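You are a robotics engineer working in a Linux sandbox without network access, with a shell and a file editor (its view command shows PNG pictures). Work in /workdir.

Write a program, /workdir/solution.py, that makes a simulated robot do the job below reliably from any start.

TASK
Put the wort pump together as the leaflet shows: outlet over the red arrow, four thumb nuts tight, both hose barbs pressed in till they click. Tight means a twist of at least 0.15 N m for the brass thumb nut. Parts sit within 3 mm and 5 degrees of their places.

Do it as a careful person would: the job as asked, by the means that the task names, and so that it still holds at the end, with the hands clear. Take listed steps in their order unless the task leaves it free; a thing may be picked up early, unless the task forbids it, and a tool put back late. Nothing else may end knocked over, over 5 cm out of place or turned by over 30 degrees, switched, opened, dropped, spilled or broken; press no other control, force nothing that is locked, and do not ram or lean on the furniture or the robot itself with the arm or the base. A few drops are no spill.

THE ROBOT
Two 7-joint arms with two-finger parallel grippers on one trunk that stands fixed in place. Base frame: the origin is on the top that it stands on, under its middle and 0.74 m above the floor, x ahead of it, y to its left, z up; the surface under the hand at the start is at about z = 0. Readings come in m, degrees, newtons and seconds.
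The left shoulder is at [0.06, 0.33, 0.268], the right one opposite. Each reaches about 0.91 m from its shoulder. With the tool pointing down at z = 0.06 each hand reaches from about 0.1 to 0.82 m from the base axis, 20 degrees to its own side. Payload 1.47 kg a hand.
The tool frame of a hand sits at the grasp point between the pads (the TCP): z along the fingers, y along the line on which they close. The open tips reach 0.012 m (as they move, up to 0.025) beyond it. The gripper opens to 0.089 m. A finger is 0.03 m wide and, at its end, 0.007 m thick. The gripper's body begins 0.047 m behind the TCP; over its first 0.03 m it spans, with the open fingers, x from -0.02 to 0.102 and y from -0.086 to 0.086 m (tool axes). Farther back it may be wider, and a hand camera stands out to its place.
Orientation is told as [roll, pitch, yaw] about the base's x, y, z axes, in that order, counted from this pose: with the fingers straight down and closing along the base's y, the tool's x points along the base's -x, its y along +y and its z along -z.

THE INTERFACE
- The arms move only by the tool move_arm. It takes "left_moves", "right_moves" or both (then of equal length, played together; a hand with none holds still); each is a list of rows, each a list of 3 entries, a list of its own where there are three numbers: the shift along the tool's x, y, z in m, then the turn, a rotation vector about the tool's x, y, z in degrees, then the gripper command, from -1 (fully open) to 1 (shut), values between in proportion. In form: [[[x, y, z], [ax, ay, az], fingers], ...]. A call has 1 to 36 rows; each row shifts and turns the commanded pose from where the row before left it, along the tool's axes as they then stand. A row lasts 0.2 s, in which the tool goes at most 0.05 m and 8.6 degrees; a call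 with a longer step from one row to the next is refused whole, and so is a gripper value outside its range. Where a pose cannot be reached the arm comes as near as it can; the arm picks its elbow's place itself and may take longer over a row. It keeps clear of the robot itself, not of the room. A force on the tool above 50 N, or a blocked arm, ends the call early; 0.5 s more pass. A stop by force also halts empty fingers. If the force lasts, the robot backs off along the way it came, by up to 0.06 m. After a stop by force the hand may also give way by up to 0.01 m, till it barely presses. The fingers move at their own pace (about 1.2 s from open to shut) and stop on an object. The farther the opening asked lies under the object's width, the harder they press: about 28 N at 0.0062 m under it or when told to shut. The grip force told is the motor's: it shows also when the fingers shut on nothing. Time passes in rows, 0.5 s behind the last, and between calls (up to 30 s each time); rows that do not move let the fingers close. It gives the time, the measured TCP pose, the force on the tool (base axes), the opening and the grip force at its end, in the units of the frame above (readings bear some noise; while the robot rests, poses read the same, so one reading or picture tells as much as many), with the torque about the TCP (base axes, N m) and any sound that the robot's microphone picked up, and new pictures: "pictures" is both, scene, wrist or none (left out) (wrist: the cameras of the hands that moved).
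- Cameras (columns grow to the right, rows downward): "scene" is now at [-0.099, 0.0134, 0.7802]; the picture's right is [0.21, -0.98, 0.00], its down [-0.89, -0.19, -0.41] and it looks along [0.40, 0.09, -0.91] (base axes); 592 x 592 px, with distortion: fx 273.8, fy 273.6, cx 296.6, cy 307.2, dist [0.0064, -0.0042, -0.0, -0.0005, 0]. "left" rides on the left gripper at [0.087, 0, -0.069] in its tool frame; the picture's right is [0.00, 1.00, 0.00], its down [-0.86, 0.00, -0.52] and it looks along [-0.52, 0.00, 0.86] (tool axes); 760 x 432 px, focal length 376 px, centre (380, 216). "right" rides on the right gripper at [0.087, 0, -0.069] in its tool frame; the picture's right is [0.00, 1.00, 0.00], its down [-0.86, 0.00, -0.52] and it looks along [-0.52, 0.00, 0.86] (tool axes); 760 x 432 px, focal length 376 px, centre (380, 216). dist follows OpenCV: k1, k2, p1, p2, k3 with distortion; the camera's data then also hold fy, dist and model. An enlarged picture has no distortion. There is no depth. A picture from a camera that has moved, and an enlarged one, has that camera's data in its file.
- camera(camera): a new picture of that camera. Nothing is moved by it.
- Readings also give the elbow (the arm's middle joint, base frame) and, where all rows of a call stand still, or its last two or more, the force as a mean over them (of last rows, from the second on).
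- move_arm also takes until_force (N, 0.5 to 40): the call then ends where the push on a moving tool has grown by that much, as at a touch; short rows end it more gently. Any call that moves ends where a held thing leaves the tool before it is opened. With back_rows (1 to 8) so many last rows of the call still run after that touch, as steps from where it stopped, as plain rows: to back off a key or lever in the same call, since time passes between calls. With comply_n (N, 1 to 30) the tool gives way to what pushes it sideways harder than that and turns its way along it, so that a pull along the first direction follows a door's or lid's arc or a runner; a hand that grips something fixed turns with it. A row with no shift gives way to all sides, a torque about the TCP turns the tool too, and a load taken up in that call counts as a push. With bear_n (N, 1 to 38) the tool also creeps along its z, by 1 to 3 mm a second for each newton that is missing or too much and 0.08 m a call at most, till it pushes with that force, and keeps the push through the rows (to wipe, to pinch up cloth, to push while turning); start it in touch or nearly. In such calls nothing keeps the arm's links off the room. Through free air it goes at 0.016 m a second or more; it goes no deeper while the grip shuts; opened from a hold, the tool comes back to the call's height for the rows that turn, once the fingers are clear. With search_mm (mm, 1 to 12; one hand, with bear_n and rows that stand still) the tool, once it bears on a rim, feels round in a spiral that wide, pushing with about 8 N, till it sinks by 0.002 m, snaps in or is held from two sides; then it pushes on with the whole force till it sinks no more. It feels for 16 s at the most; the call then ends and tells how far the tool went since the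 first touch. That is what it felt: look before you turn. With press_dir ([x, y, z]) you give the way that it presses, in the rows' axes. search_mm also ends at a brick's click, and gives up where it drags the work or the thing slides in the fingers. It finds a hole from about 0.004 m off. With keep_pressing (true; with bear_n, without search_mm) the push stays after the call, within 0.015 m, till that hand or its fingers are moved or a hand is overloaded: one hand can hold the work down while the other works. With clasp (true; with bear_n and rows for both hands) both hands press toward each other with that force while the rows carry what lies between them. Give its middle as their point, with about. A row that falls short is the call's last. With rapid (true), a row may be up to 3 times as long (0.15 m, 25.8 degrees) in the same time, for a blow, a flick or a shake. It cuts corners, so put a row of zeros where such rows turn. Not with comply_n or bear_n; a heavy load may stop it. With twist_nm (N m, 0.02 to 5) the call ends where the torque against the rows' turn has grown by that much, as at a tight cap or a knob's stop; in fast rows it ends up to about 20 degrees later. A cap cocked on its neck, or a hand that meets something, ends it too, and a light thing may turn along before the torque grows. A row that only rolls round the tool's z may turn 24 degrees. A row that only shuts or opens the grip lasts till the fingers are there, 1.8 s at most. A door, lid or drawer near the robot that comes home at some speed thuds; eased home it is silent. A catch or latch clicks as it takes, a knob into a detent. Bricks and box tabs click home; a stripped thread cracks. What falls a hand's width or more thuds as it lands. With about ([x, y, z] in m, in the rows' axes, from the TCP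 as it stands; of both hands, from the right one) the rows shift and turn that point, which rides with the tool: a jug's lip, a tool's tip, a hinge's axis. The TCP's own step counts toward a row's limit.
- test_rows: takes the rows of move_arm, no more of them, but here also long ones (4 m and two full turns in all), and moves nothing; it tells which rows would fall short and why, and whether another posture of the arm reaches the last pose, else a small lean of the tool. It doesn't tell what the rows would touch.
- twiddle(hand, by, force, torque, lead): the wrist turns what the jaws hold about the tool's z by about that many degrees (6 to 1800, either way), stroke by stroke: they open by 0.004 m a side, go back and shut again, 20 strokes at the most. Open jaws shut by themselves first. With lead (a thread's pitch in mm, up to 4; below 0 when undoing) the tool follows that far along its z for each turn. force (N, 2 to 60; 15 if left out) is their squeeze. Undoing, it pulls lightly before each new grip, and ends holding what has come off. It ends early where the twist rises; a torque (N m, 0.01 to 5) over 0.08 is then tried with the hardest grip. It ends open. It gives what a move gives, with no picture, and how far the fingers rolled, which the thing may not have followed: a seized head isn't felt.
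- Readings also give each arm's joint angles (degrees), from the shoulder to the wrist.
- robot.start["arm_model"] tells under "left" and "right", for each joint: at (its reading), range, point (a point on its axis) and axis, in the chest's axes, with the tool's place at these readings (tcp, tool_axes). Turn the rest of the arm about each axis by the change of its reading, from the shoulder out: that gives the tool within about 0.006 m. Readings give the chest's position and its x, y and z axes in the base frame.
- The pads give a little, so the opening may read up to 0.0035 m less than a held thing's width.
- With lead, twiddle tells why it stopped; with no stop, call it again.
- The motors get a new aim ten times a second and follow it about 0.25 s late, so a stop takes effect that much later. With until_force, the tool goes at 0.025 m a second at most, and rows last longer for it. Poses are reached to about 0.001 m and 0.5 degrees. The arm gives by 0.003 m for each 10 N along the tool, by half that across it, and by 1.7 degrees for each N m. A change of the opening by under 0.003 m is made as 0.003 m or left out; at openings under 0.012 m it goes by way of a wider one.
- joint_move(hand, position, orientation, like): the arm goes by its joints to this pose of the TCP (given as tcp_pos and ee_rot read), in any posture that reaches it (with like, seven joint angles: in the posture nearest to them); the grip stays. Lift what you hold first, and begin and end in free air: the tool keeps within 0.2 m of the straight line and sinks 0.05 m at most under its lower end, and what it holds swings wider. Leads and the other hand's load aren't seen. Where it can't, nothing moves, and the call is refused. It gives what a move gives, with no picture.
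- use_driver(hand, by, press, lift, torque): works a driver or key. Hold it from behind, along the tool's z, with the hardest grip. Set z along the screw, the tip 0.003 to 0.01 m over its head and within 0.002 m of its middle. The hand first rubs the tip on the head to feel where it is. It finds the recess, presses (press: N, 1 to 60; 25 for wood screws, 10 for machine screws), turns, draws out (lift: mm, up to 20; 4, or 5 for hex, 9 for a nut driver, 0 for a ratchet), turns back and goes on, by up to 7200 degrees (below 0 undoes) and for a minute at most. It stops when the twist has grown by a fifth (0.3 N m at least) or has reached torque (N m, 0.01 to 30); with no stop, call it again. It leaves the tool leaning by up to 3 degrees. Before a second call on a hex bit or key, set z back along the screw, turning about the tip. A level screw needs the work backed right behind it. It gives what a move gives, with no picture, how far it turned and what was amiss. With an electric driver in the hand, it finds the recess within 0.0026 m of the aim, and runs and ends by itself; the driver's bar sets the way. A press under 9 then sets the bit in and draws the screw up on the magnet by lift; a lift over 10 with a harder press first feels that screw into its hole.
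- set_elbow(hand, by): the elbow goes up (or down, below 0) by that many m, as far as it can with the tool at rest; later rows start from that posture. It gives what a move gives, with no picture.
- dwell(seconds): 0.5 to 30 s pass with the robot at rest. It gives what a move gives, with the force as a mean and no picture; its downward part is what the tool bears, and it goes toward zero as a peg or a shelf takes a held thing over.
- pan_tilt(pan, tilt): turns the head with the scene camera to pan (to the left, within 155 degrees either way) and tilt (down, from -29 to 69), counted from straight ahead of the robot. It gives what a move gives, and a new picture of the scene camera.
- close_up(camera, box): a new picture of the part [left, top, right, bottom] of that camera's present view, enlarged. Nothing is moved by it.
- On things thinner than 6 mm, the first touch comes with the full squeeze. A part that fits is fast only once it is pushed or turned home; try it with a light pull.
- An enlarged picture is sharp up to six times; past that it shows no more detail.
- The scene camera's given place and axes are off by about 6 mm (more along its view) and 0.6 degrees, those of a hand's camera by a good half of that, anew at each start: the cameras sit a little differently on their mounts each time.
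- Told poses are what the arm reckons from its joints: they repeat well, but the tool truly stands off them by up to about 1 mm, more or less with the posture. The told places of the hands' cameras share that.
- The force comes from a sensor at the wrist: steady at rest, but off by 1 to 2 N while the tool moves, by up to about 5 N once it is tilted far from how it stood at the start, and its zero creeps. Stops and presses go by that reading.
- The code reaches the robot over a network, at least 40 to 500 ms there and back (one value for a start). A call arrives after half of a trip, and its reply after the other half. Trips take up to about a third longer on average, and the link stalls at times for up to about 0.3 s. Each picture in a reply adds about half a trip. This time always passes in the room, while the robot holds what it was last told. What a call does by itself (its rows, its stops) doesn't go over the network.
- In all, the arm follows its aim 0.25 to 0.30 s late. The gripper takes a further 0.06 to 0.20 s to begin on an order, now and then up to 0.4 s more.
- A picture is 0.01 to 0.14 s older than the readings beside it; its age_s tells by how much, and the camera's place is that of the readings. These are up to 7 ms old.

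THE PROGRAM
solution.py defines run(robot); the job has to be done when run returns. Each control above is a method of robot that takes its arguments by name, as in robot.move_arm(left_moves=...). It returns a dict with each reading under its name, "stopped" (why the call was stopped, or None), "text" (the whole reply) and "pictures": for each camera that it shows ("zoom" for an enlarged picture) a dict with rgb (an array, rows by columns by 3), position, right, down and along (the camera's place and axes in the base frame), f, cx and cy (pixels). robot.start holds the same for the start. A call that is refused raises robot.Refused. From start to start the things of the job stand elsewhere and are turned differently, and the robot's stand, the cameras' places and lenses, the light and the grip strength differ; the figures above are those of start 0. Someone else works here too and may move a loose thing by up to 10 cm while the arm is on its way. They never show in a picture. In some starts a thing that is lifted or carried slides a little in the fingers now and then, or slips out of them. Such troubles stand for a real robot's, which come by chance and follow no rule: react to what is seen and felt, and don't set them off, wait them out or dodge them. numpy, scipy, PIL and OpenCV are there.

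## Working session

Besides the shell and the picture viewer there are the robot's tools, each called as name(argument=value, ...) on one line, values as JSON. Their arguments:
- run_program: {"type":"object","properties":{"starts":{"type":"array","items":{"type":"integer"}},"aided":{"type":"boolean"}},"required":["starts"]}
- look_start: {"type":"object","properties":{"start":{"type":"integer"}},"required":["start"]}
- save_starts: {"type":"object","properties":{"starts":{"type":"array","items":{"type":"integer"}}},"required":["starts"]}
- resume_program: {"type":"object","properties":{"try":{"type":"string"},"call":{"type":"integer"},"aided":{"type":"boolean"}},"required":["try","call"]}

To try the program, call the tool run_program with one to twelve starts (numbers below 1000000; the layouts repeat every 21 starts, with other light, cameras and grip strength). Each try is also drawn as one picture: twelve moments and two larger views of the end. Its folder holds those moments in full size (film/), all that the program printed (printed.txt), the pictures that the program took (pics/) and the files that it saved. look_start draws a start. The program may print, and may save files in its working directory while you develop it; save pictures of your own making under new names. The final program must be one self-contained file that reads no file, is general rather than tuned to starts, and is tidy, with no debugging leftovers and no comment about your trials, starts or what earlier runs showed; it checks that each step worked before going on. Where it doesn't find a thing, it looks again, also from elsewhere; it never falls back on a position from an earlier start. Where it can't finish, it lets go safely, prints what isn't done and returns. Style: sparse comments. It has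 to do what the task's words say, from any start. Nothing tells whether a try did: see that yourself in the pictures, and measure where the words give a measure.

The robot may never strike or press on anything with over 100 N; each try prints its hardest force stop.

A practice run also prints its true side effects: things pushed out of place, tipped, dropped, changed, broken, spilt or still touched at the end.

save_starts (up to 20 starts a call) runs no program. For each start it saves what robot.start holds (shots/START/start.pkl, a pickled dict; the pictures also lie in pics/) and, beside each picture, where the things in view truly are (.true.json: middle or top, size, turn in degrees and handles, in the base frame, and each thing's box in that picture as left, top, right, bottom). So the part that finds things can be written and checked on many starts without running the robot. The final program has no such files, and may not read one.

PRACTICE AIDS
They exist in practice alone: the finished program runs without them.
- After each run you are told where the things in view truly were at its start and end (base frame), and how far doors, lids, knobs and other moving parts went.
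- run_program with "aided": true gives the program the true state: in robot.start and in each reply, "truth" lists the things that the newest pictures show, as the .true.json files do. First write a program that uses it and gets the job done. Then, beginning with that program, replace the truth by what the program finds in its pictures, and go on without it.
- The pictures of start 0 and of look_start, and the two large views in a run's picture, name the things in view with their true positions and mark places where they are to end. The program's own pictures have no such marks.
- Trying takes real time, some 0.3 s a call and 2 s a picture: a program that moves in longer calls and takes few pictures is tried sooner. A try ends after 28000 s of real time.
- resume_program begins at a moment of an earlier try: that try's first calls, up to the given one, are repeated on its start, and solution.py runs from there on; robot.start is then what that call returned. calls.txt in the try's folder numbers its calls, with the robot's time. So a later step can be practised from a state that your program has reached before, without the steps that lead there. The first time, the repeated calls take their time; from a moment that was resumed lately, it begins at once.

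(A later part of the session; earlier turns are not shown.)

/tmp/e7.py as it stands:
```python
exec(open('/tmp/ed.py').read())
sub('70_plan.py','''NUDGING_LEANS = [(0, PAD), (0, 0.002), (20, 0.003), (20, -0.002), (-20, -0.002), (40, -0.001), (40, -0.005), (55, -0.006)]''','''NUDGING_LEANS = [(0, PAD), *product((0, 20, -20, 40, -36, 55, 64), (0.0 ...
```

```bash
cd /workdir; cat src/90_job.py
```

```text
# ---------------------------------------------------------------- the job

@dataclass
class Step:
    """A part, its seat on the motor, and the heights above that where it meets its guide and where it comes to rest."""
    kind: str
    seat_mm: tuple
    entry: float
    proud: float = 0.0
    part: Part = None
    turned: float = 0.0
    clicks: int = 0

    @property
    def rest(self):
        return frame(p=np.array(self.seat_mm) / 1000 + self.proud * UP)


def leaflet_steps():
    return [Step("housing", (0, 0, 66), 0.043), Step("shaft", (0, 0, 69), 0.012), Step("washer", (0, 0, 78), 0.039),
            Step("impeller", (0, 0, 83), 0.034), Step("washer", (0, 0, 106), 0.011), Step("seal", (0, 0, 106), 0.006),
            *(Step("sleeve", (x, y, 94), 0.037) for x, y in STUDS_MM), Step("cover", (0, 0, 112), 0.019),
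            *(Step("nut", (x, y, 120), 0.011, 0.006) for x, y in STUDS_MM),
            Step("blue barb", (0, 0, 128), 0.012, 0.0015), Step("red barb", (62, 0, 104), 0.012, 0.0015)]


def is_tight(twists):
    """The pads ride over the knurl at about 0.2 N m and readings are noisy: a lower twist has to show more often."""
    peak = np.mean(sorted(twists)[-3:])
    return twists[-1] > 0.245 or len(twists) >= 10 and peak > 0.2 or len(twists) >= 24 and peak > 0.175


TRIES = 14
NUT_PITCH = 0.001
BARB_PUSHES = (24, 33)
SHAFT_LEAN = 0.0012


class Job(Handler):
    def __init__(self, robot):
        super().__init__(robot)
        self.steps = leaflet_steps()

    def persist(self, action, *arguments):
        """Try an action till it works, choosing the arms' ways more freely each time."""
        for tried in range(TRIES):
            self.variety, self.spare = min(0.04 * tried, 0.3), max(1 - tried / 3, 0.0)
            try:
                return action(*arguments)
            except Exception as why:
                dbg("SETBACK", why, "" if isinstance(why, Setback) else _tb.format_exc())
                if tried == TRIES - 1:
                    raise
                print(f"Trying again: {why}.")

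    def do(self, step):
        self.dead_ends, self.daring, step.clicks = [], 0.0, self.clicks
        self.persist(self.advance, step)

    def advance(self, step):
        if self.stale:
            self.resurvey()
        if step.part is None:
            self.mount(step)
        if step.turned < 500:
            self.confirm(step)
        if step.kind == "nut":
            self.tighten(step)
        elif step.proud:
            self.press_home(step)

    # ---- bringing a part to its seat

    def mount(self, step):
        hand = self.holder(step)
        if not hand and step.kind == "cover" and not self.perched:
            self.straighten_shaft()
        hand = hand or self.fetch(step.kind, step.rest)
        try:
            self.insert(hand, step)
            self.deliver(step, self.let_go(hand, self.motor.T @ step.rest))
        except Setback:
            near = self.astray.get(step.kind, (np.zeros(3),))[0]
            if not hand.load and np.linalg.norm((near - (self.motor.T @ step.rest)[:3, 3])[:2]) < 0.02:
                self.deliver(step, Part(step.kind, self.motor.T @ step.rest))
            raise

    def deliver(self, step, part):
        step.part, part.seat = part, step.rest
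        self.parts.append(part)

    def holder(self, step):
        """The hand that holds a part which it can seat, if there is one. Any other load is put aside."""
        for hand in [hand for hand in self.hands if hand.load]:
            self.check_load(hand)
            if (hand.load.kind == step.kind and hand.hold.failures < 2
                    and self.ways_to_seat(hand, step.kind, hand.hold, step.rest)):
                return hand
            self.put_aside(hand)
        return None

    def fetch(self, kind, seat):
        """Get a part of this kind into a hand that can seat it."""
        for _ in range(5):
            self.search(kind)
            parts, known = self.loose(kind)[:self.wanted(kind)], {}
            parts = [part for part in parts if part in self.perched and self.variety < 0.25] or parts
            plans = [(way, part, None) for part in parts for way in [self.direct_plan(part, seat, known)] if way]
            for part in parts:
                plan = None if plans else self.relay_plan(part, seat, known)
                plans += [(plan[0], part, plan[1])] if plan else []
            if not plans:
                self.make_room(parts)
                continue
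            way, part, layover = max(plans, key=lambda plan: plan[0].merit)
            dbg("plan", kind, part.middle.round(3), round(part.tilt), way.hand.name, "lean", round(way.hold.lean), "merit", round(way.merit, 2), layover is not None)
            if not way.hand.calibrated:
                self.calibrate(way.hand)
                continue
            self.take(part, way)
            if layover is None:
                return way.hand
            self.set_down(way.hand, [layover])
        raise Setback(f"the {kind} could not be brought to the pump")

    def make_room(self, parts):
        """Where none of these parts can be fetched: make sure how they lie, else move one or its neighbour."""
        for part in parts:
            if not part.located:
                part.doubtful = True
                return
        for part in parts:
            moved, way, push = *self.clearing_plan(part), None
            if not way and part not in self.perched:
                moved, way, push = part, *self.nudging_plan(part)
            if not way:
                part.doubtful = True
                continue
            dbg("room", moved.kind, way.hand.name, push)
            if moved.doubtful:
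                self.settle_doubts(moved.kind)
            elif not way.hand.calibrated:
                self.calibrate(way.hand)
            elif push is not None:
                self.daring = min(self.daring + 0.003, 0.009)
                self.nudge(part, way, push)
            else:
                self.take(moved, way)
                self.put_aside(way.hand)
            return
        self.daring = min(self.daring + 0.0045, 0.009)
        raise Setback(f"no way to take the {parts[0].kind}")

    def hover(self, hand, step):
        """Bring the held part over its seat, and measure how it is held."""
        for _ in range(3):
            ways = self.ways_to_seat(hand, step.kind, hand.hold, step.rest)
            if not ways:
                break
            self.travel(hand, ways[0].postures[0], ways[0].postures[1:])
            if not self.measure_load(hand):
                return ways[0]
        hand.hold.failures += 1
        raise Setback(f"no way to seat the {step.kind} as it is held")

    def insert(self, hand, step):
        way, entry = self.hover(hand, step), step.entry - step.proud
        height = hand.aim[2, 3]
        try:
            if self.pump_in_view(hand) and self.pump_shows(hand, hand.aim) > 0.2:
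                self.sight_pump(hand)
            else:
                self.peek(hand)
            place = self.motor.T @ step.rest
            if step.kind in ("washer", "impeller"):
                place = shifted(place, self.shaft_lean(hand))
            tool = nearest_turn(step.kind, place, hand.hold, self.pose(hand))
            self.glide(hand, shifted(tool, (entry + 0.004) * UP), 0.005)
            self.lower(hand, tool, way.drop, entry)
        except Setback:
            self.withdraw(hand, height)
            raise

    def shaft_in(self, view):
        """How well the tip of the shaft shows in a view, and how far it stands off the pump's axis."""
        shaft = next(part for part in self.fitted if part.kind == "shaft")
        view = view.behind(self.around(shaft))
        T = align(view, shaft.shape, shaft.T, 0.003)[1]
        share, T = fit(view, shaft.shape, T, (0.002, 0.002, 0, 0, 0, 0), reach=0.0008)
        dbg("shaft", round(share, 2), ((T - shaft.T)[:3, 3] * 1000).round(2))
        keep(view, shaft.shape, T, "shaft")
        return share > 0.4, (T - shaft.T)[:3, 3] * (share > 0.4)

    def shaft_lean(self, hand):
        view = self.look(hand, apply(self.motor.T, (0, 0, 0.11)), 0.04)
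        return self.shaft_in(view.behind(self.load_solids(hand, 0.001)))[1]

    def straighten_shaft(self):
        """The cover's socket only finds a shaft that stands about straight, so nip its tip if it leans."""
        for _ in range(2):
            hand = self.face_pump(self.motor)
            self.sight_pump(hand)
            lean = self.shaft_lean(hand)
            if np.linalg.norm(lean) < SHAFT_LEAN:
                return
            way = self.nipping_plan(lean)
            with self.down_at(way, NIP_OPEN) as tool:
                self.glide(way.hand, tool, 0.004, touch=0.002)
                self.line(way.hand, opening=0)

    def lower(self, hand, tool, drop, entry):
        """Bring the part down to within drop of its seat, feeling for the way wherever it catches."""
        kind, goal = hand.load.kind, shifted(tool, (drop - 0.001 if drop else -0.002) * UP)
        enough = np.clip(entry - drop - 0.0006, -0.0002, 0.005 if entry > 0.03 else 0.0024) + 0.003 * (kind == "seal")
        misses, before = 0, np.inf

        def gap():
            self.check_load(hand)
            dbg("lowered", kind, ((self.pose(hand) - tool)[:3, 3] * 1000).round(1), "drop", round(drop, 4))
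            return self.pose(hand)[2, 3] - tool[2, 3] - drop

        while misses < 3:
            self.line(hand, goal, step=0.003, until_force=6)
            left = gap()
            if left > max(enough, before - 0.001):
                self.line(hand, bear_n=6 if "barb" in kind else 9, search_mm=3, press_dir=(-tool[2, :3]).tolist())
                before, left = left, gap()
                goal[:2, 3] = self.pose(hand)[:2, 3]
                if left > max(enough, before - 0.0015):
                    misses, goal[:2, 3] = misses + 1, tool[:2, 3] + self.random.normal(0, 0.0005, 2)
                    self.line(hand, shifted(hand.aim, 0.003 * UP))
                    self.line(hand, frame(goal[:3, :3], (*goal[:2, 3], hand.aim[2, 3])), step=0.001, until_force=6)
                elif drop and left < -0.002:
                    self.line(hand, goal, step=0.003)
            if left < enough:
                return
            before = left
        raise Setback(f"the {kind} does not go down to its seat")

    def withdraw(self, hand, height):
        """Lift the part off the pump again; where it sticks, leave it there to be taken anew."""
        if not hand.load:
            self.line(hand, opening=self.width(hand) + SEAT_PLAY)
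        above = shifted(hand.aim, max(height - hand.aim[2, 3], 0) * UP)
        stopped = self.line(hand, above, step=0.005, until_force=12)["stopped"]
        self.check_load(hand)
        if hand.load:
            hand.hold.failures += 1
        if hand.load and stopped:
            self.parts.append(self.let_go(hand, self.pose(hand) @ hand.hold.T))
            self.parts[-1].doubtful = True

    def face_pump(self, part, anew=False):
        """A hand whose camera looks at the pump, and at this part of it."""
        hand = min(self.hands, key=lambda hand: np.linalg.norm(hand.aim[:3, 3] - part.middle))
        if not anew and hand.calibrated and self.pump_in_view(hand) and hand.aim[2, 3] < 0.3:
            return hand
        hand = self.face(apply(self.motor.T, (0, 0, 0.11)), 0.17, (10, 25), part.halo())
        if not hand:
            raise Setback("no camera can look at the pump")
        return hand

    def shows_seated(self, hand, step):
        part = step.part
        view = self.look(hand, apply(self.motor.T, (0, 0, 0.11)), 0.14)
        try:
            self.move_motor(self.match_pump(view, self.doubt))
        except Setback:
            return False
        if part.kind == "impeller":
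            orange = colour_masks(view)["orange"][1][silhouette(view, part.solids())]
            return orange.any() and orange.mean() > 0.15 and self.shaft_in(view)[0]
        view = view.behind(self.around(part))
        heights = np.arange(0, step.entry + 0.004, 0.002)
        matches = [align(view, part.shape, shifted(part.T, z * UP), 0)[0] for z in heights]
        dbg("confirm", step.kind, np.round(matches, 2).tolist())
        keep(view, part.shape, part.T, "confirm")
        seated = max(matches[:2])
        if part.kind == "seal":
            return seated > max(0.85, matches[3] / 0.84)
        return seated > max(0.4, 0.96 * max(matches))

    def confirm(self, step):
        """Make sure by pictures that the part is on its seat. If it is not, it counts as loose again."""
        part = step.part
        for _ in range(3):
            if any(self.shows_seated(self.face_pump(part, anew), step) for anew in (False, True)):
                break
            found, seat = self.locate(part), self.motor.T @ step.rest
            off = apply(inverse(seat), part.middle) - part.shape.middle
            askew = angle_between(part.T, seat) if part.shape.symmetry == 360 else part.tilt
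            if part.kind in ("impeller", "seal"):
                down = abs(off[2]) < 0.006
            else:
                down = -0.002 - step.proud < off[2] < 0.0025 and askew < 5
            if not (found and down and np.hypot(*off[:2]) < 0.0032):
                step.part = part.seat = None
                if not found:
                    self.miss(part)
                raise Setback(f"the {step.kind} is not on its seat")
            normal, part.T = part.T[:3, 2], seat
            if part.kind != "seal" or askew < 2.5:
                break
            self.tamp(part, -unit(normal * (1, 1, 0)))
        self.stale = False

    def tamp(self, seal, outward):
        """Press down the side of the seal that stands high."""
        way = self.pressing_plan(seal, SEAL_RIM * outward)
        with self.down_at(way, 0) as tool:
            self.line(way.hand, shifted(tool, 0.006 * UP - 0.002 * outward))
            self.line(way.hand, shifted(tool, -0.006 * UP + 0.002 * outward), step=0.001, until_force=7)
        self.line(way.hand, opening=NUT_OPEN)

    # ---- fastening

    @contextmanager
    def down_at(self, way, opening):
        """Go to just above the way's end, give that end as the hand reckons it from there, and leave it afterwards."""
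        hand, end = way.hand, apply(inverse(self.motor.T), way.tool[:3, 3])
        if not hand.calibrated:
            self.calibrate(hand)
        self.line(hand, opening=opening)
        self.travel(hand, way.postures[0], way.postures[1:])
        self.sight_pump(hand)
        tool = frame(way.tool[:3, :3], apply(self.motor.T, end))
        self.line(hand, shifted(tool, 0.025 * UP))
        try:
            yield tool
        finally:
            self.line(hand, opening=opening)
            self.rise(hand)

    def seated(self, step):
        step.proud = 0.0
        step.part.seat = step.rest
        self.move_motor(self.motor.T)

    def tighten(self, step):
        way, span = self.screwing_plan(step.part)
        dbg("screw", way.hand.name, span, round(way.merit, 2), way.postures[1].round(), way.postures[-1].round())
        with self.down_at(way, NUT_OPEN) as tool:
            self.glide(way.hand, tool, 0.004)
            self.screw(way.hand, step, span)
        self.seated(step)

    def roll(self, hand, by, pace, **options):
        """Turn the held nut, following its thread."""
        count, lead = int(np.ceil(by / pace)), 1.3 * NUT_PITCH / 360
        rows = [[[0, 0, lead * by / count], [0, 0, by / count], 1]] * count
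        return self.play(hand, rows, hand.aim @ frame(yawed(by), (0, 0, lead * by)), **options)

    def can_roll(self, hand, by):
        rows = [[[0, 0, 0], [0, 0, 24], grip_for(hand.opening)]] * int(by // 24)
        return "fall short" not in self.call("test_rows", **{hand.name + "_moves": rows})["text"]

    def regrip(self, hand, home, rolled):
        """Open, roll back to the start of the stroke, and shut again."""
        back, count = (inverse(hand.aim) @ home)[:3, 3], int(abs(rolled) // 24.01) + 1
        still, opened = [0, 0, 0], grip_for(NUT_OPEN)
        rows = [[(yawed(rolled * i / count) @ back / count).tolist(), [0, 0, -rolled / count], opened]
                for i in range(count)]
        self.play(hand, [[still, still, opened], *rows, [still, still, 1]], home)

    def screw(self, hand, step, span):
        """Turn the nut stroke by stroke: fast till it is nearly down, slowly till it is snug, then bit by bit."""
        while span > 48 and not self.can_roll(hand, span):
            span -= 48
        home, thread = hand.aim, 360 * step.proud / NUT_PITCH
        rolled, twists, at_rest = 0.0, [], [self.read(hand, "wrist_torque")[2]]
        step.turned = min(step.turned, thread)
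        self.line(hand, opening=0)
        while step.turned < thread + 800 and len(twists) < 45:
            if rolled > span - 6:
                self.regrip(hand, home, rolled)
                rolled = 0.0
                at_rest.append(self.read(hand, "wrist_torque")[2])
            if not self.holds(hand, GRIPS["nut"][0]):
                raise Setback("the jaws did not close on the nut")
            free, snug = thread - 100 - step.turned, bool(twists)
            if snug:
                self.roll(hand, 6, 6)
            else:
                by, pace = (min(span - rolled, free), 24) if free > 12 else (span - rolled, 8)
                snug = bool(self.roll(hand, by, pace, twist_nm=0.12)["stopped"])
            now = wrap(heading((inverse(home) @ hand.aim)[:3, 0]) - span / 2) + span / 2
            step.turned, rolled = step.turned + now - rolled, min(now, span)
            twist = self.read(hand, "wrist_torque")[2] - np.median(at_rest)
            dbg("stroke", round(step.turned), snug, self.read(hand, "wrist_force"), round(twist, 2))
            if SHORT: return
            twists += [twist] * snug
            if twists and is_tight(twists):
                if step.turned < thread - 500:
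                    raise Setback("the nut sticks before it is down")
                return
            if len(twists) > 8 and max(twists) < 0.1:
                twists = []
        raise Setback("the nut turns without getting tight")

    def press_home(self, step):
        """Push the barb in with the shut fingers till it clicks."""
        way = self.pressing_plan(step.part)
        hand = way.hand
        with self.down_at(way, 0) as tool:
            self.line(hand, shifted(tool, 0.012 * UP))
            if not self.line(hand, shifted(tool, -0.012 * UP), step=0.003, until_force=4)["stopped"]:
                raise Setback(f"the {step.kind} is not there to be pressed")
            for force in BARB_PUSHES:
                self.play(hand, [[[0, 0, 0], [0, 0, 0], 1]] * 6, hand.aim, bear_n=force,
                          press_dir=(-tool[2, :3]).tolist())
                dbg("press", force, ((self.pose(hand) - tool)[:3, 3] * 1000).round(1), self.clicks - step.clicks)
                if self.clicks > step.clicks:
                    break
            else:
                raise Setback(f"the {step.kind} did not click")
        self.line(hand, opening=NUT_OPEN)
        self.seated(step)

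    def stand_down(self):
        for hand in self.hands:
            if hand.load:
                self.put_aside(hand)
        self.park_both()


def run(robot):
    job = Job(robot)
    undone = list(job.steps)
    try:
        job.persist(job.survey)
        while undone:
            job.do(undone[0])
            undone.pop(0)
    except Exception as why:
        print(f"Giving up: {why}. Not done: {', '.join(step.kind for step in undone)}.")
    try:
        job.persist(job.stand_down)
    except Exception as why:
        print(f"The arms could not be put away: {why}.")
    if not undone:
        print("The pump is assembled.")
```

```bash
cd /workdir; cat mont.py; cat build.py; cat exp/e7.py; cat exp/off.py
```

```text
import sys
from PIL import Image
def mont(files,out,cols=2,scale=1):
    ims=[Image.open(f) if isinstance(f,str) else Image.fromarray(f) for f in files]
    ims=[i.resize((int(i.width*scale),int(i.height*scale)),Image.LANCZOS) if scale!=1 else i for i in ims]
    w=max(i.width for i in ims);h=max(i.height for i in ims)
    W=Image.new('RGB',(w*cols,h*((len(ims)+cols-1)//cols)))
    for k,i in enumerate(ims): W.paste(i,(w*(k%cols),h*(k//cols)))
    W.save(out)
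if __name__=='__main__': mont(sys.argv[4:],sys.argv[1],int(sys.argv[2]),float(sys.argv[3]))
"""python build.py EXP LAST SHORTS [state.pkl] -> development solution.py"""
import sys,glob,pickle,zlib,base64,re
src=''.join(open(f).read() for f in sorted(glob.glob('/workdir/src/[1-9]*.py')))
src=src.split('\ndef run(robot):')[0]
state=None
if len(sys.argv)>4:
    f=sys.argv[4]; call=int(re.search(r'call(\d+)',f).group(1)); state=base64.b64encode(zlib.compress(pickle.dumps((pickle.load(open(f,'rb')),call)))).decode(); print('resume at call',call)
out=src+open('/workdir/exp/dev.py').read()+f'\nLAST={sys.argv[2]}\nSHORTS={sys.argv[3]}\nSTATE={state!r}\n'+open(f'/workdir/exp/{sys.argv[1]}.py').read()
compile(out,'solution.py','exec'); open('/workdir/solution.py','w').write(out)
SHORT=False
_seated=Job.seated
Job.seated=lambda self,step: None if SHORT else _seated(self,step)
def run(robot):
    global _START,SHORT
    i=-1
    try:
        if STATE: g,first=restore(robot,Job,STATE)
        else:
            _START=robot.start; g=Job(robot); g.persist(g.survey); first=0
            dbg([(p.kind,p.middle.round(3).tolist(),round(p.score,2)) for p in g.parts])
        for i,s in list(enumerate(g.steps))[first:LAST]:
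            SHORT=i in SHORTS
            snapshot(g,i); dbg('=== step',i,s.kind,'real',round(_tm.time()-_T0)); g.do(s); tell()
        if LAST==17 and not SHORTS:
            s=g.steps[11]; s.turned=0.0; dbg('=== retest')
            try: g.tighten(s)
            except Setback as why: dbg('RETEST',why)
        snapshot(g,LAST); g.stand_down()
    except (Exception,Cap): dbg(_tb.format_exc()); print('ERR at',i)
    try: dbg('mounts',[(h.mount[:3,3]*1000).round(2) for h in g.hands])
    except Exception: pass
    _save(robot)
exec(open('/workdir/exp/lib.py').read())
def dbg(*a): pass
def keep(*a): pass
SHORT=False
def world(run,step,call=None):
    """Job restored from a snapshot, with the readings of a call"""
    f=glob.glob(f'/workdir/runs/{run}/state_{step:02d}_*.pkl')[0]; d=pickle.load(open(f,'rb'))
    L=pickle.load(open(f'/workdir/runs/{run}/log.pkl','rb')); n=call or int(f.split('call')[1][:-4])
    st=d.pop('start'); g=Job.__new__(Job); g.robot=None; g.state=L['log'][n-1]['state']; g.hands=[]
    for hd in d.pop('hands'):
        h=Hand.__new__(Hand); h.__dict__.update(hd); h.arm=Arm(st['arm_model'][h.name],np.array(st['chest position'])); h.load=h.hold=None; g.hands.append(h)
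    g.parts=[]
    for e in d.pop('parts'):
        p=Part(e['kind'],e['T']); p.__dict__.update(e); g.parts.append(p)
    g.motor,g.board=[next(p for p in g.parts if p.kind==k) for k in('motor','board')]
    g.room=[]
    for e in d.pop('room'): s=Solid.__new__(Solid); s.__dict__.update(e); g.room.append(s)
    g.daring=0; g.spare=1; g.clutter,g.dead_ends,g.fallen,g.astray=0.025,[],set(),{}
    g.steps=leaflet_steps(); d.pop('step'); g.__dict__.update(d); return g,L['log']
```

```bash
cd /workdir/runs/039_start196; python /workdir/mont.py /tmp/m.png 3 0.7 pics/705_zoom.png pics/709_right.png pics/711_zoom.png film/10_1351s.png film/08_855s.png pics/728_zoom.png pics/552_right.png pics/555_zoom.png pics/731_zoom.png; cat pics/709_right.json; echo; cat pics/552_right.json
```

```text
{"position": [-0.1547, -0.1808, 0.1246], "right": [-0.8754, 0.4833, -0.0023], "down": [0.2684, 0.49, 0.8294], "along": [0.402, 0.7255, -0.5587], "f": 376.2, "cx": 380.0, "cy": 216.0, "age_s": 0.03}
{"position": [0.1176, 0.229, 0.1878], "right": [0.7067, 0.7075, -0.0029], "down": [0.6989, -0.6987, -0.1529], "along": [-0.1102, 0.106, -0.9882], "f": 376.2, "cx": 380.0, "cy": 216.0, "age_s": 0.019}
```

View /tmp/m.png

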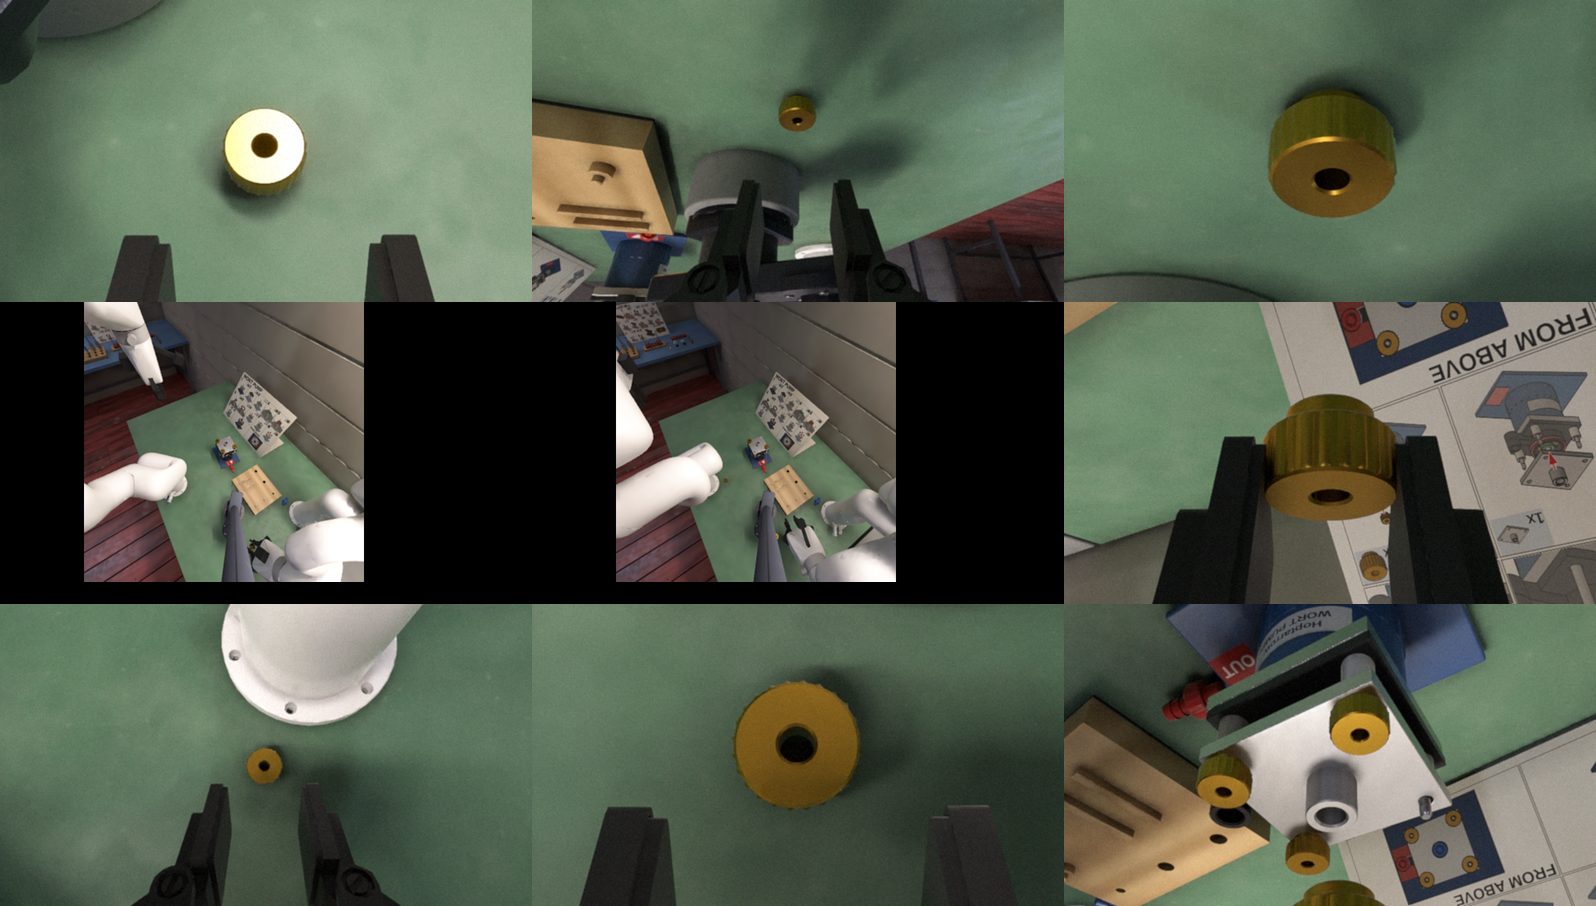

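```bash
cd /workdir; nproc
python build.py e7 17 '[99]'; cat exp/dev.py
```

```text
2

import pickle as _pk, time as _tm, traceback as _tb
_LOG=[]; _OUT=open('out.txt','w'); _T0=_tm.time()
def dbg(*a): print(*a,file=_OUT,flush=True)
_call=Rig.call
CAP=9000
class Cap(BaseException): pass
def _logged(self,control,**kw):
    if _tm.time()-_T0>CAP: raise Cap()
    try: r=_call(self,control,**kw)
    except self.robot.Refused as e:
        dbg('   REFUSED',control,e); raise
    e=dict(control=control,kw=kw,text=r['text'],truth=r.get('truth'),state={k:v for k,v in self.state.items() if k not in('pictures','text','truth','arm_model')},mounts={h.name:h.mount.copy() for h in self.hands})
    if r.get('pictures'): e['pics']={k:{a:b for a,b in p.items() if a!='rgb'} for k,p in r['pictures'].items()}
    _LOG.append(e)
    h=kw.get('hand') or ('left' if 'left_moves' in kw else 'right' if 'right_moves' in kw else None); s=self.state
    extra=' / '.join(l for l in r['text'].split('\n') if not l.startswith(('left_','right_','chest','head pan','clock','stops so far')))
    opts={k:v for k,v in kw.items() if not k.endswith('_moves') and k not in('hand','position','orientation','like')}
    if h and control!='test_rows': dbg(f'   {len(_LOG)} {control[:5]} {h[0]} t{s["clock"]} r{_tm.time()-_T0:.0f}',s[h+'_tcp_pos'],s[h+'_ee_rot'],'F',s[h+'_wrist_force'],'w',s[h+'_width'],s[h+'_finger_force'],opts or '',extra[:260])
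    else: dbg(f'   {len(_LOG)} {control}',opts or '',extra[:200] if control=='test_rows' else '')
    return r
Rig.call=_logged
def _save(robot): _pk.dump(dict(log=_LOG,start={k:v for k,v in robot.start.items() if k!='pictures'}),open('log.pkl','wb')); dbg('real',round(_tm.time()-_T0),'cpu',round(_tm.process_time()))
import os as _os
_os.makedirs('ov',exist_ok=True)
def keep(view,shape,T,tag):
    im=view.rgb.copy()
    for u in view.outline(shape,T)[1]: im[int(round(u[1])),int(round(u[0]))]=(255,0,255)
    cv2.imwrite(f'ov/{len(_LOG):03d}_{tag}.jpg',im[...,::-1],[1,92])
    _LOG[-1].setdefault('fits',[]).append(dict(tag=tag,T=T.copy(),blockers=[(type(b).__name__,dict(b.__dict__)) for b in view.blockers]))
def tell():
    t=next((e['truth'] for e in _LOG[::-1] if e['truth']),[]); m=[x for x in t if x['name']=='pump motor']
    dbg('TRUTH',[(x['name'].split()[-1],x['centre'],x['foot_top_z'],x['yaw'],x['tilt']) for x in t if x['foot_top_z'][1]>0.06])
def snapshot(g,i):
    def enc(p): return {k:v for k,v in p.__dict__.items() if k!='shape'}
    d={k:v for k,v in g.__dict__.items() if k not in('robot','state','hands','parts','motor','board','room','steps')}
    d['parts']=[enc(p) for p in g.parts]; d['room']=[dict(s.__dict__) for s in g.room]; d['step']=i
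    d['hands']=[{k:v for k,v in h.__dict__.items() if k not in('arm','load','hold')} for h in g.hands]
    d['start']={k:_START[k] for k in('arm_model','chest position')}
    _pk.dump(d,open(f'state_{i:02d}_call{len(_LOG)+_BASE}.pkl','wb'))
_BASE=0; _START=None
def restore(robot,cls,blob):
    global _BASE,_START
    import base64,zlib
    d,_BASE=_pk.loads(zlib.decompress(base64.b64decode(blob))); _START=d.pop('start')
    g=cls.__new__(cls); g.robot,g.state=robot,robot.start; g.hands=[]
    for hd in d.pop('hands'):
        h=Hand.__new__(Hand); h.__dict__.update(hd); h.arm=Arm(_START['arm_model'][h.name],np.array(_START['chest position'])); h.load=h.hold=None; g.hands.append(h)
    g.parts=[]
    for e in d.pop('parts'):
        p=Part(e['kind'],e['T']); p.__dict__.update(e); g.parts.append(p)
    g.motor,g.board=[next(p for p in g.parts if p.kind==k) for k in('motor','board')]
    g.room=[]
    for e in d.pop('room'): s=Solid.__new__(Solid); s.__dict__.update(e); g.room.append(s)
    g.steps=leaflet_steps(); g.daring=0; g.spare=1; g.variety,g.random,g.stale,g.doubt=0,np.random.default_rng(0),False,0.012
    i=d.pop('step'); g.__dict__.update(d); return g,i
```

run_program(starts=[196,188,175,217], aided=true)

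```text
start 196: the program ran to its end; ended at 1105 s after 642 calls; force stops 0; side effects: none; picture: runs/040_start196/film.png
truly, at the start (base frame, m): pump motor middle [0.297, 0.105, 0.065], turned -142.0 degrees; pump housing middle [0.441, 0.212, 0.025], turned 169.0 degrees; ceramic shaft middle [0.124, -0.18, 0.028], turned -135.0 degrees; thrust washer middle [0.085, -0.141, 0.039], turned -135.0 degrees; impeller middle [0.561, 0.252, 0.012], turned -148.0 degrees; thrust washer middle [0.046, -0.103, 0.039], turned -135.0 degrees; housing seal middle [0.141, -0.042, 0.039], turned -135.0 degrees; pump cover middle [0.51, 0.367, 0.014], turned -73.0 degrees; stud sleeve middle [0.203, 0.196, 0.009], turned 145.0 degrees; stud sleeve middle [0.309, 0.472, 0.009], turned 35.0 degrees; stud sleeve middle [0.233, 0.347, 0.009], turned 8.0 degrees; stud sleeve middle [0.331, 0.343, 0.009], turned 89.0 degrees; brass thumb nut middle [0.413, 0.076, 0.008], turned 127.0 degrees; brass thumb nut middle [0.26, -0.132, 0.008], turned -52.0 degrees; brass thumb nut middle [0.103, 0.241, 0.008], turned 114.0 degrees; brass thumb nut middle [-0.036, -0.115, 0.008], turned 88.0 degrees
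truly, at the end (base frame, m): pump motor middle [0.297, 0.104, 0.065], turned -143.0 degrees; pump housing middle [0.285, 0.095, 0.091], turned -143.0 degrees; pump cover middle [0.297, 0.103, 0.126], turned -143.0 degrees; stud sleeve middle [0.29, 0.057, 0.103], turned 151.0 degrees; stud sleeve middle [0.249, 0.111, 0.103], turned -92.0 degrees; brass thumb nut middle [0.29, 0.057, 0.128], turned 89.0 degrees; brass thumb nut middle [0.303, 0.152, 0.128], turned -27.0 degrees; brass thumb nut middle [0.344, 0.098, 0.128], turned 64.0 degrees; brass thumb nut middle [0.249, 0.111, 0.128], turned 16.0 degrees; blue hose barb middle [0.297, 0.103, 0.151], turned 169.0 degrees; red hose barb middle [0.247, 0.066, 0.127], turned -101.0 degrees

start 188: the program ran to its end; ended at 1151 s after 674 calls; force stops 0; side effects: none; picture: runs/040_start188/film.png
truly, at the start (base frame, m): pump motor middle [0.37, 0.159, 0.065], turned 149.0 degrees; pump housing middle [0.459, 0.355, 0.025], turned -42.0 degrees; ceramic shaft middle [0.495, -0.153, 0.028], turned -89.0 degrees; thrust washer middle [0.44, -0.154, 0.039], turned -89.0 degrees; impeller middle [0.218, 0.265, 0.012], turned 25.0 degrees; thrust washer middle [0.385, -0.155, 0.039], turned -89.0 degrees; housing seal middle [0.408, -0.044, 0.039], turned -89.0 degrees; stud sleeve middle [0.293, 0.284, 0.009], turned 124.0 degrees; stud sleeve middle [0.34, 0.277, 0.009], turned 175.0 degrees; brass thumb nut middle [0.156, 0.203, 0.008], turned -14.0 degrees; brass thumb nut middle [0.181, 0.052, 0.008], turned -25.0 degrees; brass thumb nut middle [0.449, -0.235, 0.008], turned 79.0 degrees; brass thumb nut middle [0.349, -0.27, 0.008], turned 153.0 degrees; blue hose barb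 middle [0.481, -0.208, 0.011], turned -102.0 degrees; red hose barb middle [0.419, -0.211, 0.011], turned -124.0 degrees; pump parts board middle [0.439, -0.084, 0.021], turned -89.0 degrees
truly, at the end (base frame, m): pump motor middle [0.37, 0.159, 0.065], turned 149.0 degrees; pump housing middle [0.358, 0.166, 0.091], turned 149.0 degrees; pump cover middle [0.371, 0.159, 0.126], turned 59.0 degrees; stud sleeve middle [0.359, 0.205, 0.103], turned -113.0 degrees; stud sleeve middle [0.324, 0.147, 0.103], turned 168.0 degrees; brass thumb nut middle [0.382, 0.112, 0.128], turned -71.0 degrees; brass thumb nut middle [0.417, 0.17, 0.128], turned 32.0 degrees; brass thumb nut middle [0.359, 0.205, 0.128], turned 13.0 degrees; brass thumb nut middle [0.324, 0.147, 0.128], turned 67.0 degrees; blue hose barb middle [0.371, 0.159, 0.151], turned -56.0 degrees; red hose barb middle [0.318, 0.19, 0.127], turned -177.0 degrees
Trying again: the jaws did not close on the cover.

start 175: the program ran to its end; ended at 1289 s after 659 calls; force stops 0; side effects: none; picture: runs/040_start175/film.png
truly, at the start (base frame, m): pump motor middle [0.297, 0.105, 0.065], turned -142.0 degrees; pump housing middle [0.441, 0.212, 0.025], turned 169.0 degrees; thrust washer middle [0.085, -0.141, 0.039], turned -135.0 degrees; impeller middle [0.561, 0.252, 0.012], turned -148.0 degrees; thrust washer middle [0.046, -0.103, 0.039], turned -135.0 degrees; housing seal middle [0.141, -0.042, 0.039], turned -135.0 degrees; pump cover middle [0.51, 0.367, 0.014], turned -73.0 degrees; stud sleeve middle [0.309, 0.472, 0.009], turned 35.0 degrees; stud sleeve middle [0.233, 0.347, 0.009], turned 8.0 degrees; stud sleeve middle [0.331, 0.343, 0.009], turned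 89.0 degrees; brass thumb nut middle [0.413, 0.076, 0.008], turned 127.0 degrees; brass thumb nut middle [0.26, -0.132, 0.008], turned -52.0 degrees; brass thumb nut middle [0.103, 0.241, 0.008], turned 114.0 degrees; brass thumb nut middle [-0.036, -0.115, 0.008], turned 88.0 degrees; blue hose barb middle [0.103, -0.246, 0.011], turned -30.0 degrees; red hose barb middle [0.213, 0.049, 0.011], turned -149.0 degrees
truly, at the end (base frame, m): pump motor middle [0.297, 0.105, 0.065], turned -143.0 degrees; pump housing middle [0.286, 0.097, 0.091], turned -143.0 degrees; pump cover middle [0.297, 0.105, 0.126], turned -144.0 degrees; stud sleeve middle [0.291, 0.057, 0.103], turned -129.0 degrees; stud sleeve middle [0.25, 0.111, 0.103], turned -10.0 degrees; brass thumb nut middle [0.304, 0.153, 0.128], turned 76.0 degrees; brass thumb nut middle [0.291, 0.057, 0.128], turned -99.0 degrees; brass thumb nut middle [0.345, 0.098, 0.128], turned 69.0 degrees; brass thumb nut middle [0.25, 0.111, 0.128], turned -46.0 degrees; blue hose barb middle [0.297, 0.105, 0.151], turned 167.0 degrees; red hose barb middle [0.248, 0.068, 0.127], turned -128.0 degrees
Trying again: the jaws did not close on the nut.

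start 217: the program ran to its end; ended at 1332 s after 665 calls; force stops 0; side effects: none; picture: runs/040_start217/film.png
truly, at the start (base frame, m): pump motor middle [0.297, 0.105, 0.065], turned -142.0 degrees; pump housing middle [0.441, 0.212, 0.025], turned 169.0 degrees; thrust washer middle [0.085, -0.141, 0.039], turned -135.0 degrees; impeller middle [0.561, 0.252, 0.012], turned -148.0 degrees; thrust washer middle [0.046, -0.103, 0.039], turned -135.0 degrees; housing seal middle [0.141, -0.042, 0.039], turned -135.0 degrees; pump cover middle [0.51, 0.367, 0.014], turned -73.0 degrees; stud sleeve middle [0.203, 0.196, 0.009], turned 145.0 degrees; stud sleeve middle [0.309, 0.472, 0.009], turned 35.0 degrees; stud sleeve middle [0.233, 0.347, 0.009], turned 8.0 degrees; stud sleeve middle [0.331, 0.343, 0.009], turned 89.0 degrees; brass thumb nut middle [0.413, 0.076, 0.008], turned 127.0 degrees; brass thumb nut middle [0.26, -0.132, 0.008], turned -52.0 degrees; brass thumb nut middle [0.103, 0.241, 0.008], turned 114.0 degrees; brass thumb nut middle [-0.036, -0.115, 0.008], turned 88.0 degrees; blue hose barb middle [0.103, -0.246, 0.011], turned -30.0 degrees
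truly, at the end (base frame, m): pump motor middle [0.297, 0.105, 0.065], turned -142.0 degrees; pump housing middle [0.285, 0.097, 0.091], turned -143.0 degrees; pump cover middle [0.296, 0.105, 0.126], turned -142.0 degrees; stud sleeve middle [0.302, 0.153, 0.103], turned -63.0 degrees; stud sleeve middle [0.248, 0.111, 0.103], turned -70.0 degrees; brass thumb nut middle [0.29, 0.057, 0.128], turned 89.0 degrees; brass thumb nut middle [0.303, 0.153, 0.128], turned -43.0 degrees; brass thumb nut middle [0.344, 0.099, 0.128], turned 65.0 degrees; brass thumb nut middle [0.249, 0.111, 0.128], turned 21.0 degrees; blue hose barb middle [0.296, 0.105, 0.151], turned 165.0 degrees; red hose barb middle [0.247, 0.068, 0.127], turned -97.0 degrees
```

```bash
cd /workdir; cp final_v1.py solution.py; awk '$1>335 && $1<474' runs/039_start196/calls.txt | awk '{printf "%s:%s:%s  ", $1,$2,substr($4,1,5)} NR%10==0{print ""}' | cut -c1-260; for r in 196 175 217; do echo; echo == $r; grep -n "=== step\|SETBACK\|^plan\|REFUSED" runs/040_start$r/out.txt | sed -n '/step 11/,$p' | cut -c1-200; done
```

```text
336:497.0:move_  337:501.8:move_  338:504.6:move_  339:509.2:move_  340:512.0:move_  341:516.2:move_  342:519.0:move_  343:523.8:move_  344:526.6:move_  345:531.0:move_  
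346:533.8:move_  347:538.9:move_  348:541.2:move_  349:543.2:move_  350:547.7:move_  351:550.3:move_  352:551.1:move_  353:552.0:move_  354:552.8:move_  355:553.6:move_  
356:554.4:move_  357:555.2:move_  358:556.0:move_  359:556.8:move_  360:557.6:move_  361:558.4:move_  362:559.6:move_  363:561.1:move_  364:562.0:move_  365:565.5:joint  
366:565.6:camer  367:567.3:move_  368:567.4:close  369:568.3:move_  370:570.1:move_  371:571.7:move_  372:573.1:move_  373:574.5:move_  374:575.9:move_  375:577.4:move_  
376:580.2:move_  377:581.2:joint  378:581.3:close  379:581.5:close  380:585.2:move_  381:586.7:move_  382:587.8:move_  383:593.0:move_  384:594.6:move_  385:596.2:move_  
386:597.0:move_  387:597.0:close  388:599.5:move_  389:601.1:joint  390:601.2:close  391:602.5:move_  392:604.5:move_  393:604.6:test_  394:606.0:move_  395:608.8:move_  
396:613.9:move_  397:616.6:move_  398:621.5:move_  399:624.3:move_  400:629.3:move_  401:632.1:move_  402:636.9:move_  403:639.7:move_  404:644.5:move_  405:647.3:move_  
406:652.1:move_  407:655.0:move_  408:659.8:move_  409:662.2:move_  410:664.2:move_  411:669.2:move_  412:671.1:move_  413:671.9:move_  414:672.7:move_  415:673.5:move_  
416:674.3:move_  417:675.1:move_  418:675.9:move_  419:676.7:move_  420:677.6:move_  421:678.4:move_  422:679.4:move_  423:681.0:move_  424:681.8:move_  425:688.8:joint  
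426:690.5:joint  427:691.6:joint  428:691.7:camer  429:693.2:move_  430:693.3:close  431:694.2:move_  432:696.1:move_  433:697.7:move_  434:699.1:move_  435:700.5:move_  
436:701.7:move_  437:703.1:move_  438:704.3:joint  439:704.4:close  440:705.6:joint  441:708.7:joint  442:709.7:joint  443:709.8:close  444:711.5:joint  445:714.7:joint  
446:715.9:joint  447:716.8:joint  448:716.9:close  449:729.5:joint  450:729.6:camer  451:732.4:joint  452:733.9:joint  453:736.0:joint  454:737.9:joint  455:739.0:pan_t  
456:739.2:close  457:740.6:close  458:741.0:close  459:741.9:close  460:743.0:close  461:744.6:close  462:746.1:close  463:748.8:close  464:758.4:joint  465:758.4:close  
466:764.4:joint  467:766.2:joint  468:767.3:joint  469:767.4:close  470:772.7:joint  471:774.0:joint  472:774.0:close  473:786.3:joint  

== 196
419:=== step 11 nut real 792
420:plan nut [0.413 0.075 0.008] 0 left lean 0 merit 1.64 False
504:=== step 12 nut real 1184
505:plan nut [ 0.262 -0.132  0.008] 0 left lean 0 merit 1.63 False
594:=== step 13 nut real 1573
595:plan nut [-0.034 -0.116  0.008] 0 right lean 0 merit 1.27 False
681:=== step 14 nut real 1990
682:plan nut [0.104 0.241 0.008] 0 right lean 47 merit 0.89 False
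767:=== step 15 blue barb real 2315
768:plan blue barb [ 0.103 -0.248  0.011] 90 left lean 90 merit -0.31 True
792:plan blue barb [0.452 0.158 0.011] 90 left lean 35 merit 1.35 False
838:=== step 16 red barb real 2479
839:plan red barb [0.214 0.049 0.011] 90 left lean 60 merit 1.15 False

== 175
421:=== step 11 nut real 867
422:plan nut [ 0.26  -0.131  0.008] 0 left lean 0 merit 1.64 False
436:SETBACK the jaws did not close on the nut 
448:plan nut [ 0.292 -0.075  0.008] 0 left lean 0 merit 1.66 False
528:=== step 12 nut real 1343
529:plan nut [0.415 0.076 0.008] 0 left lean 0 merit 1.62 False
618:=== step 13 nut real 1799
619:plan nut [-0.036 -0.114  0.008] 0 right lean 0 merit 1.41 False
706:=== step 14 nut real 2253
707:plan nut [0.103 0.241 0.008] 0 right lean 47 merit 0.9 False
797:=== step 15 blue barb real 2711
798:plan blue barb [ 0.103 -0.244  0.011] 90 left lean 90 merit -0.31 True
821:plan blue barb [0.449 0.156 0.011] 90 left lean 35 merit 1.35 False
873:=== step 16 red barb real 2919
874:plan red barb [0.214 0.05  0.011] 90 right lean 60 merit 1.12 False

== 217
438:=== step 11 nut real 860
439:plan nut [0.411 0.075 0.008] 0 left lean 0 merit 1.64 False
517:=== step 12 nut real 1228
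518:plan nut [ 0.257 -0.132  0.008] 0 left lean 0 merit 1.63 False
606:=== step 13 nut real 1637
607:plan nut [-0.038 -0.114  0.008] 0 right lean 0 merit 1.28 False
692:=== step 14 nut real 2062
693:plan nut [0.101 0.241 0.008] 0 right lean 47 merit 0.98 False
787:=== step 15 blue barb real 2470
788:plan blue barb [ 0.103 -0.247  0.011] 90 left lean 90 merit -0.35 True
811:plan blue barb [0.434 0.171 0.011] 90 left lean 35 merit 1.35 False
861:=== step 16 red barb real 2712
862:plan red barb [0.212 0.049 0.011] 90 left lean 60 merit 1.12 False
```

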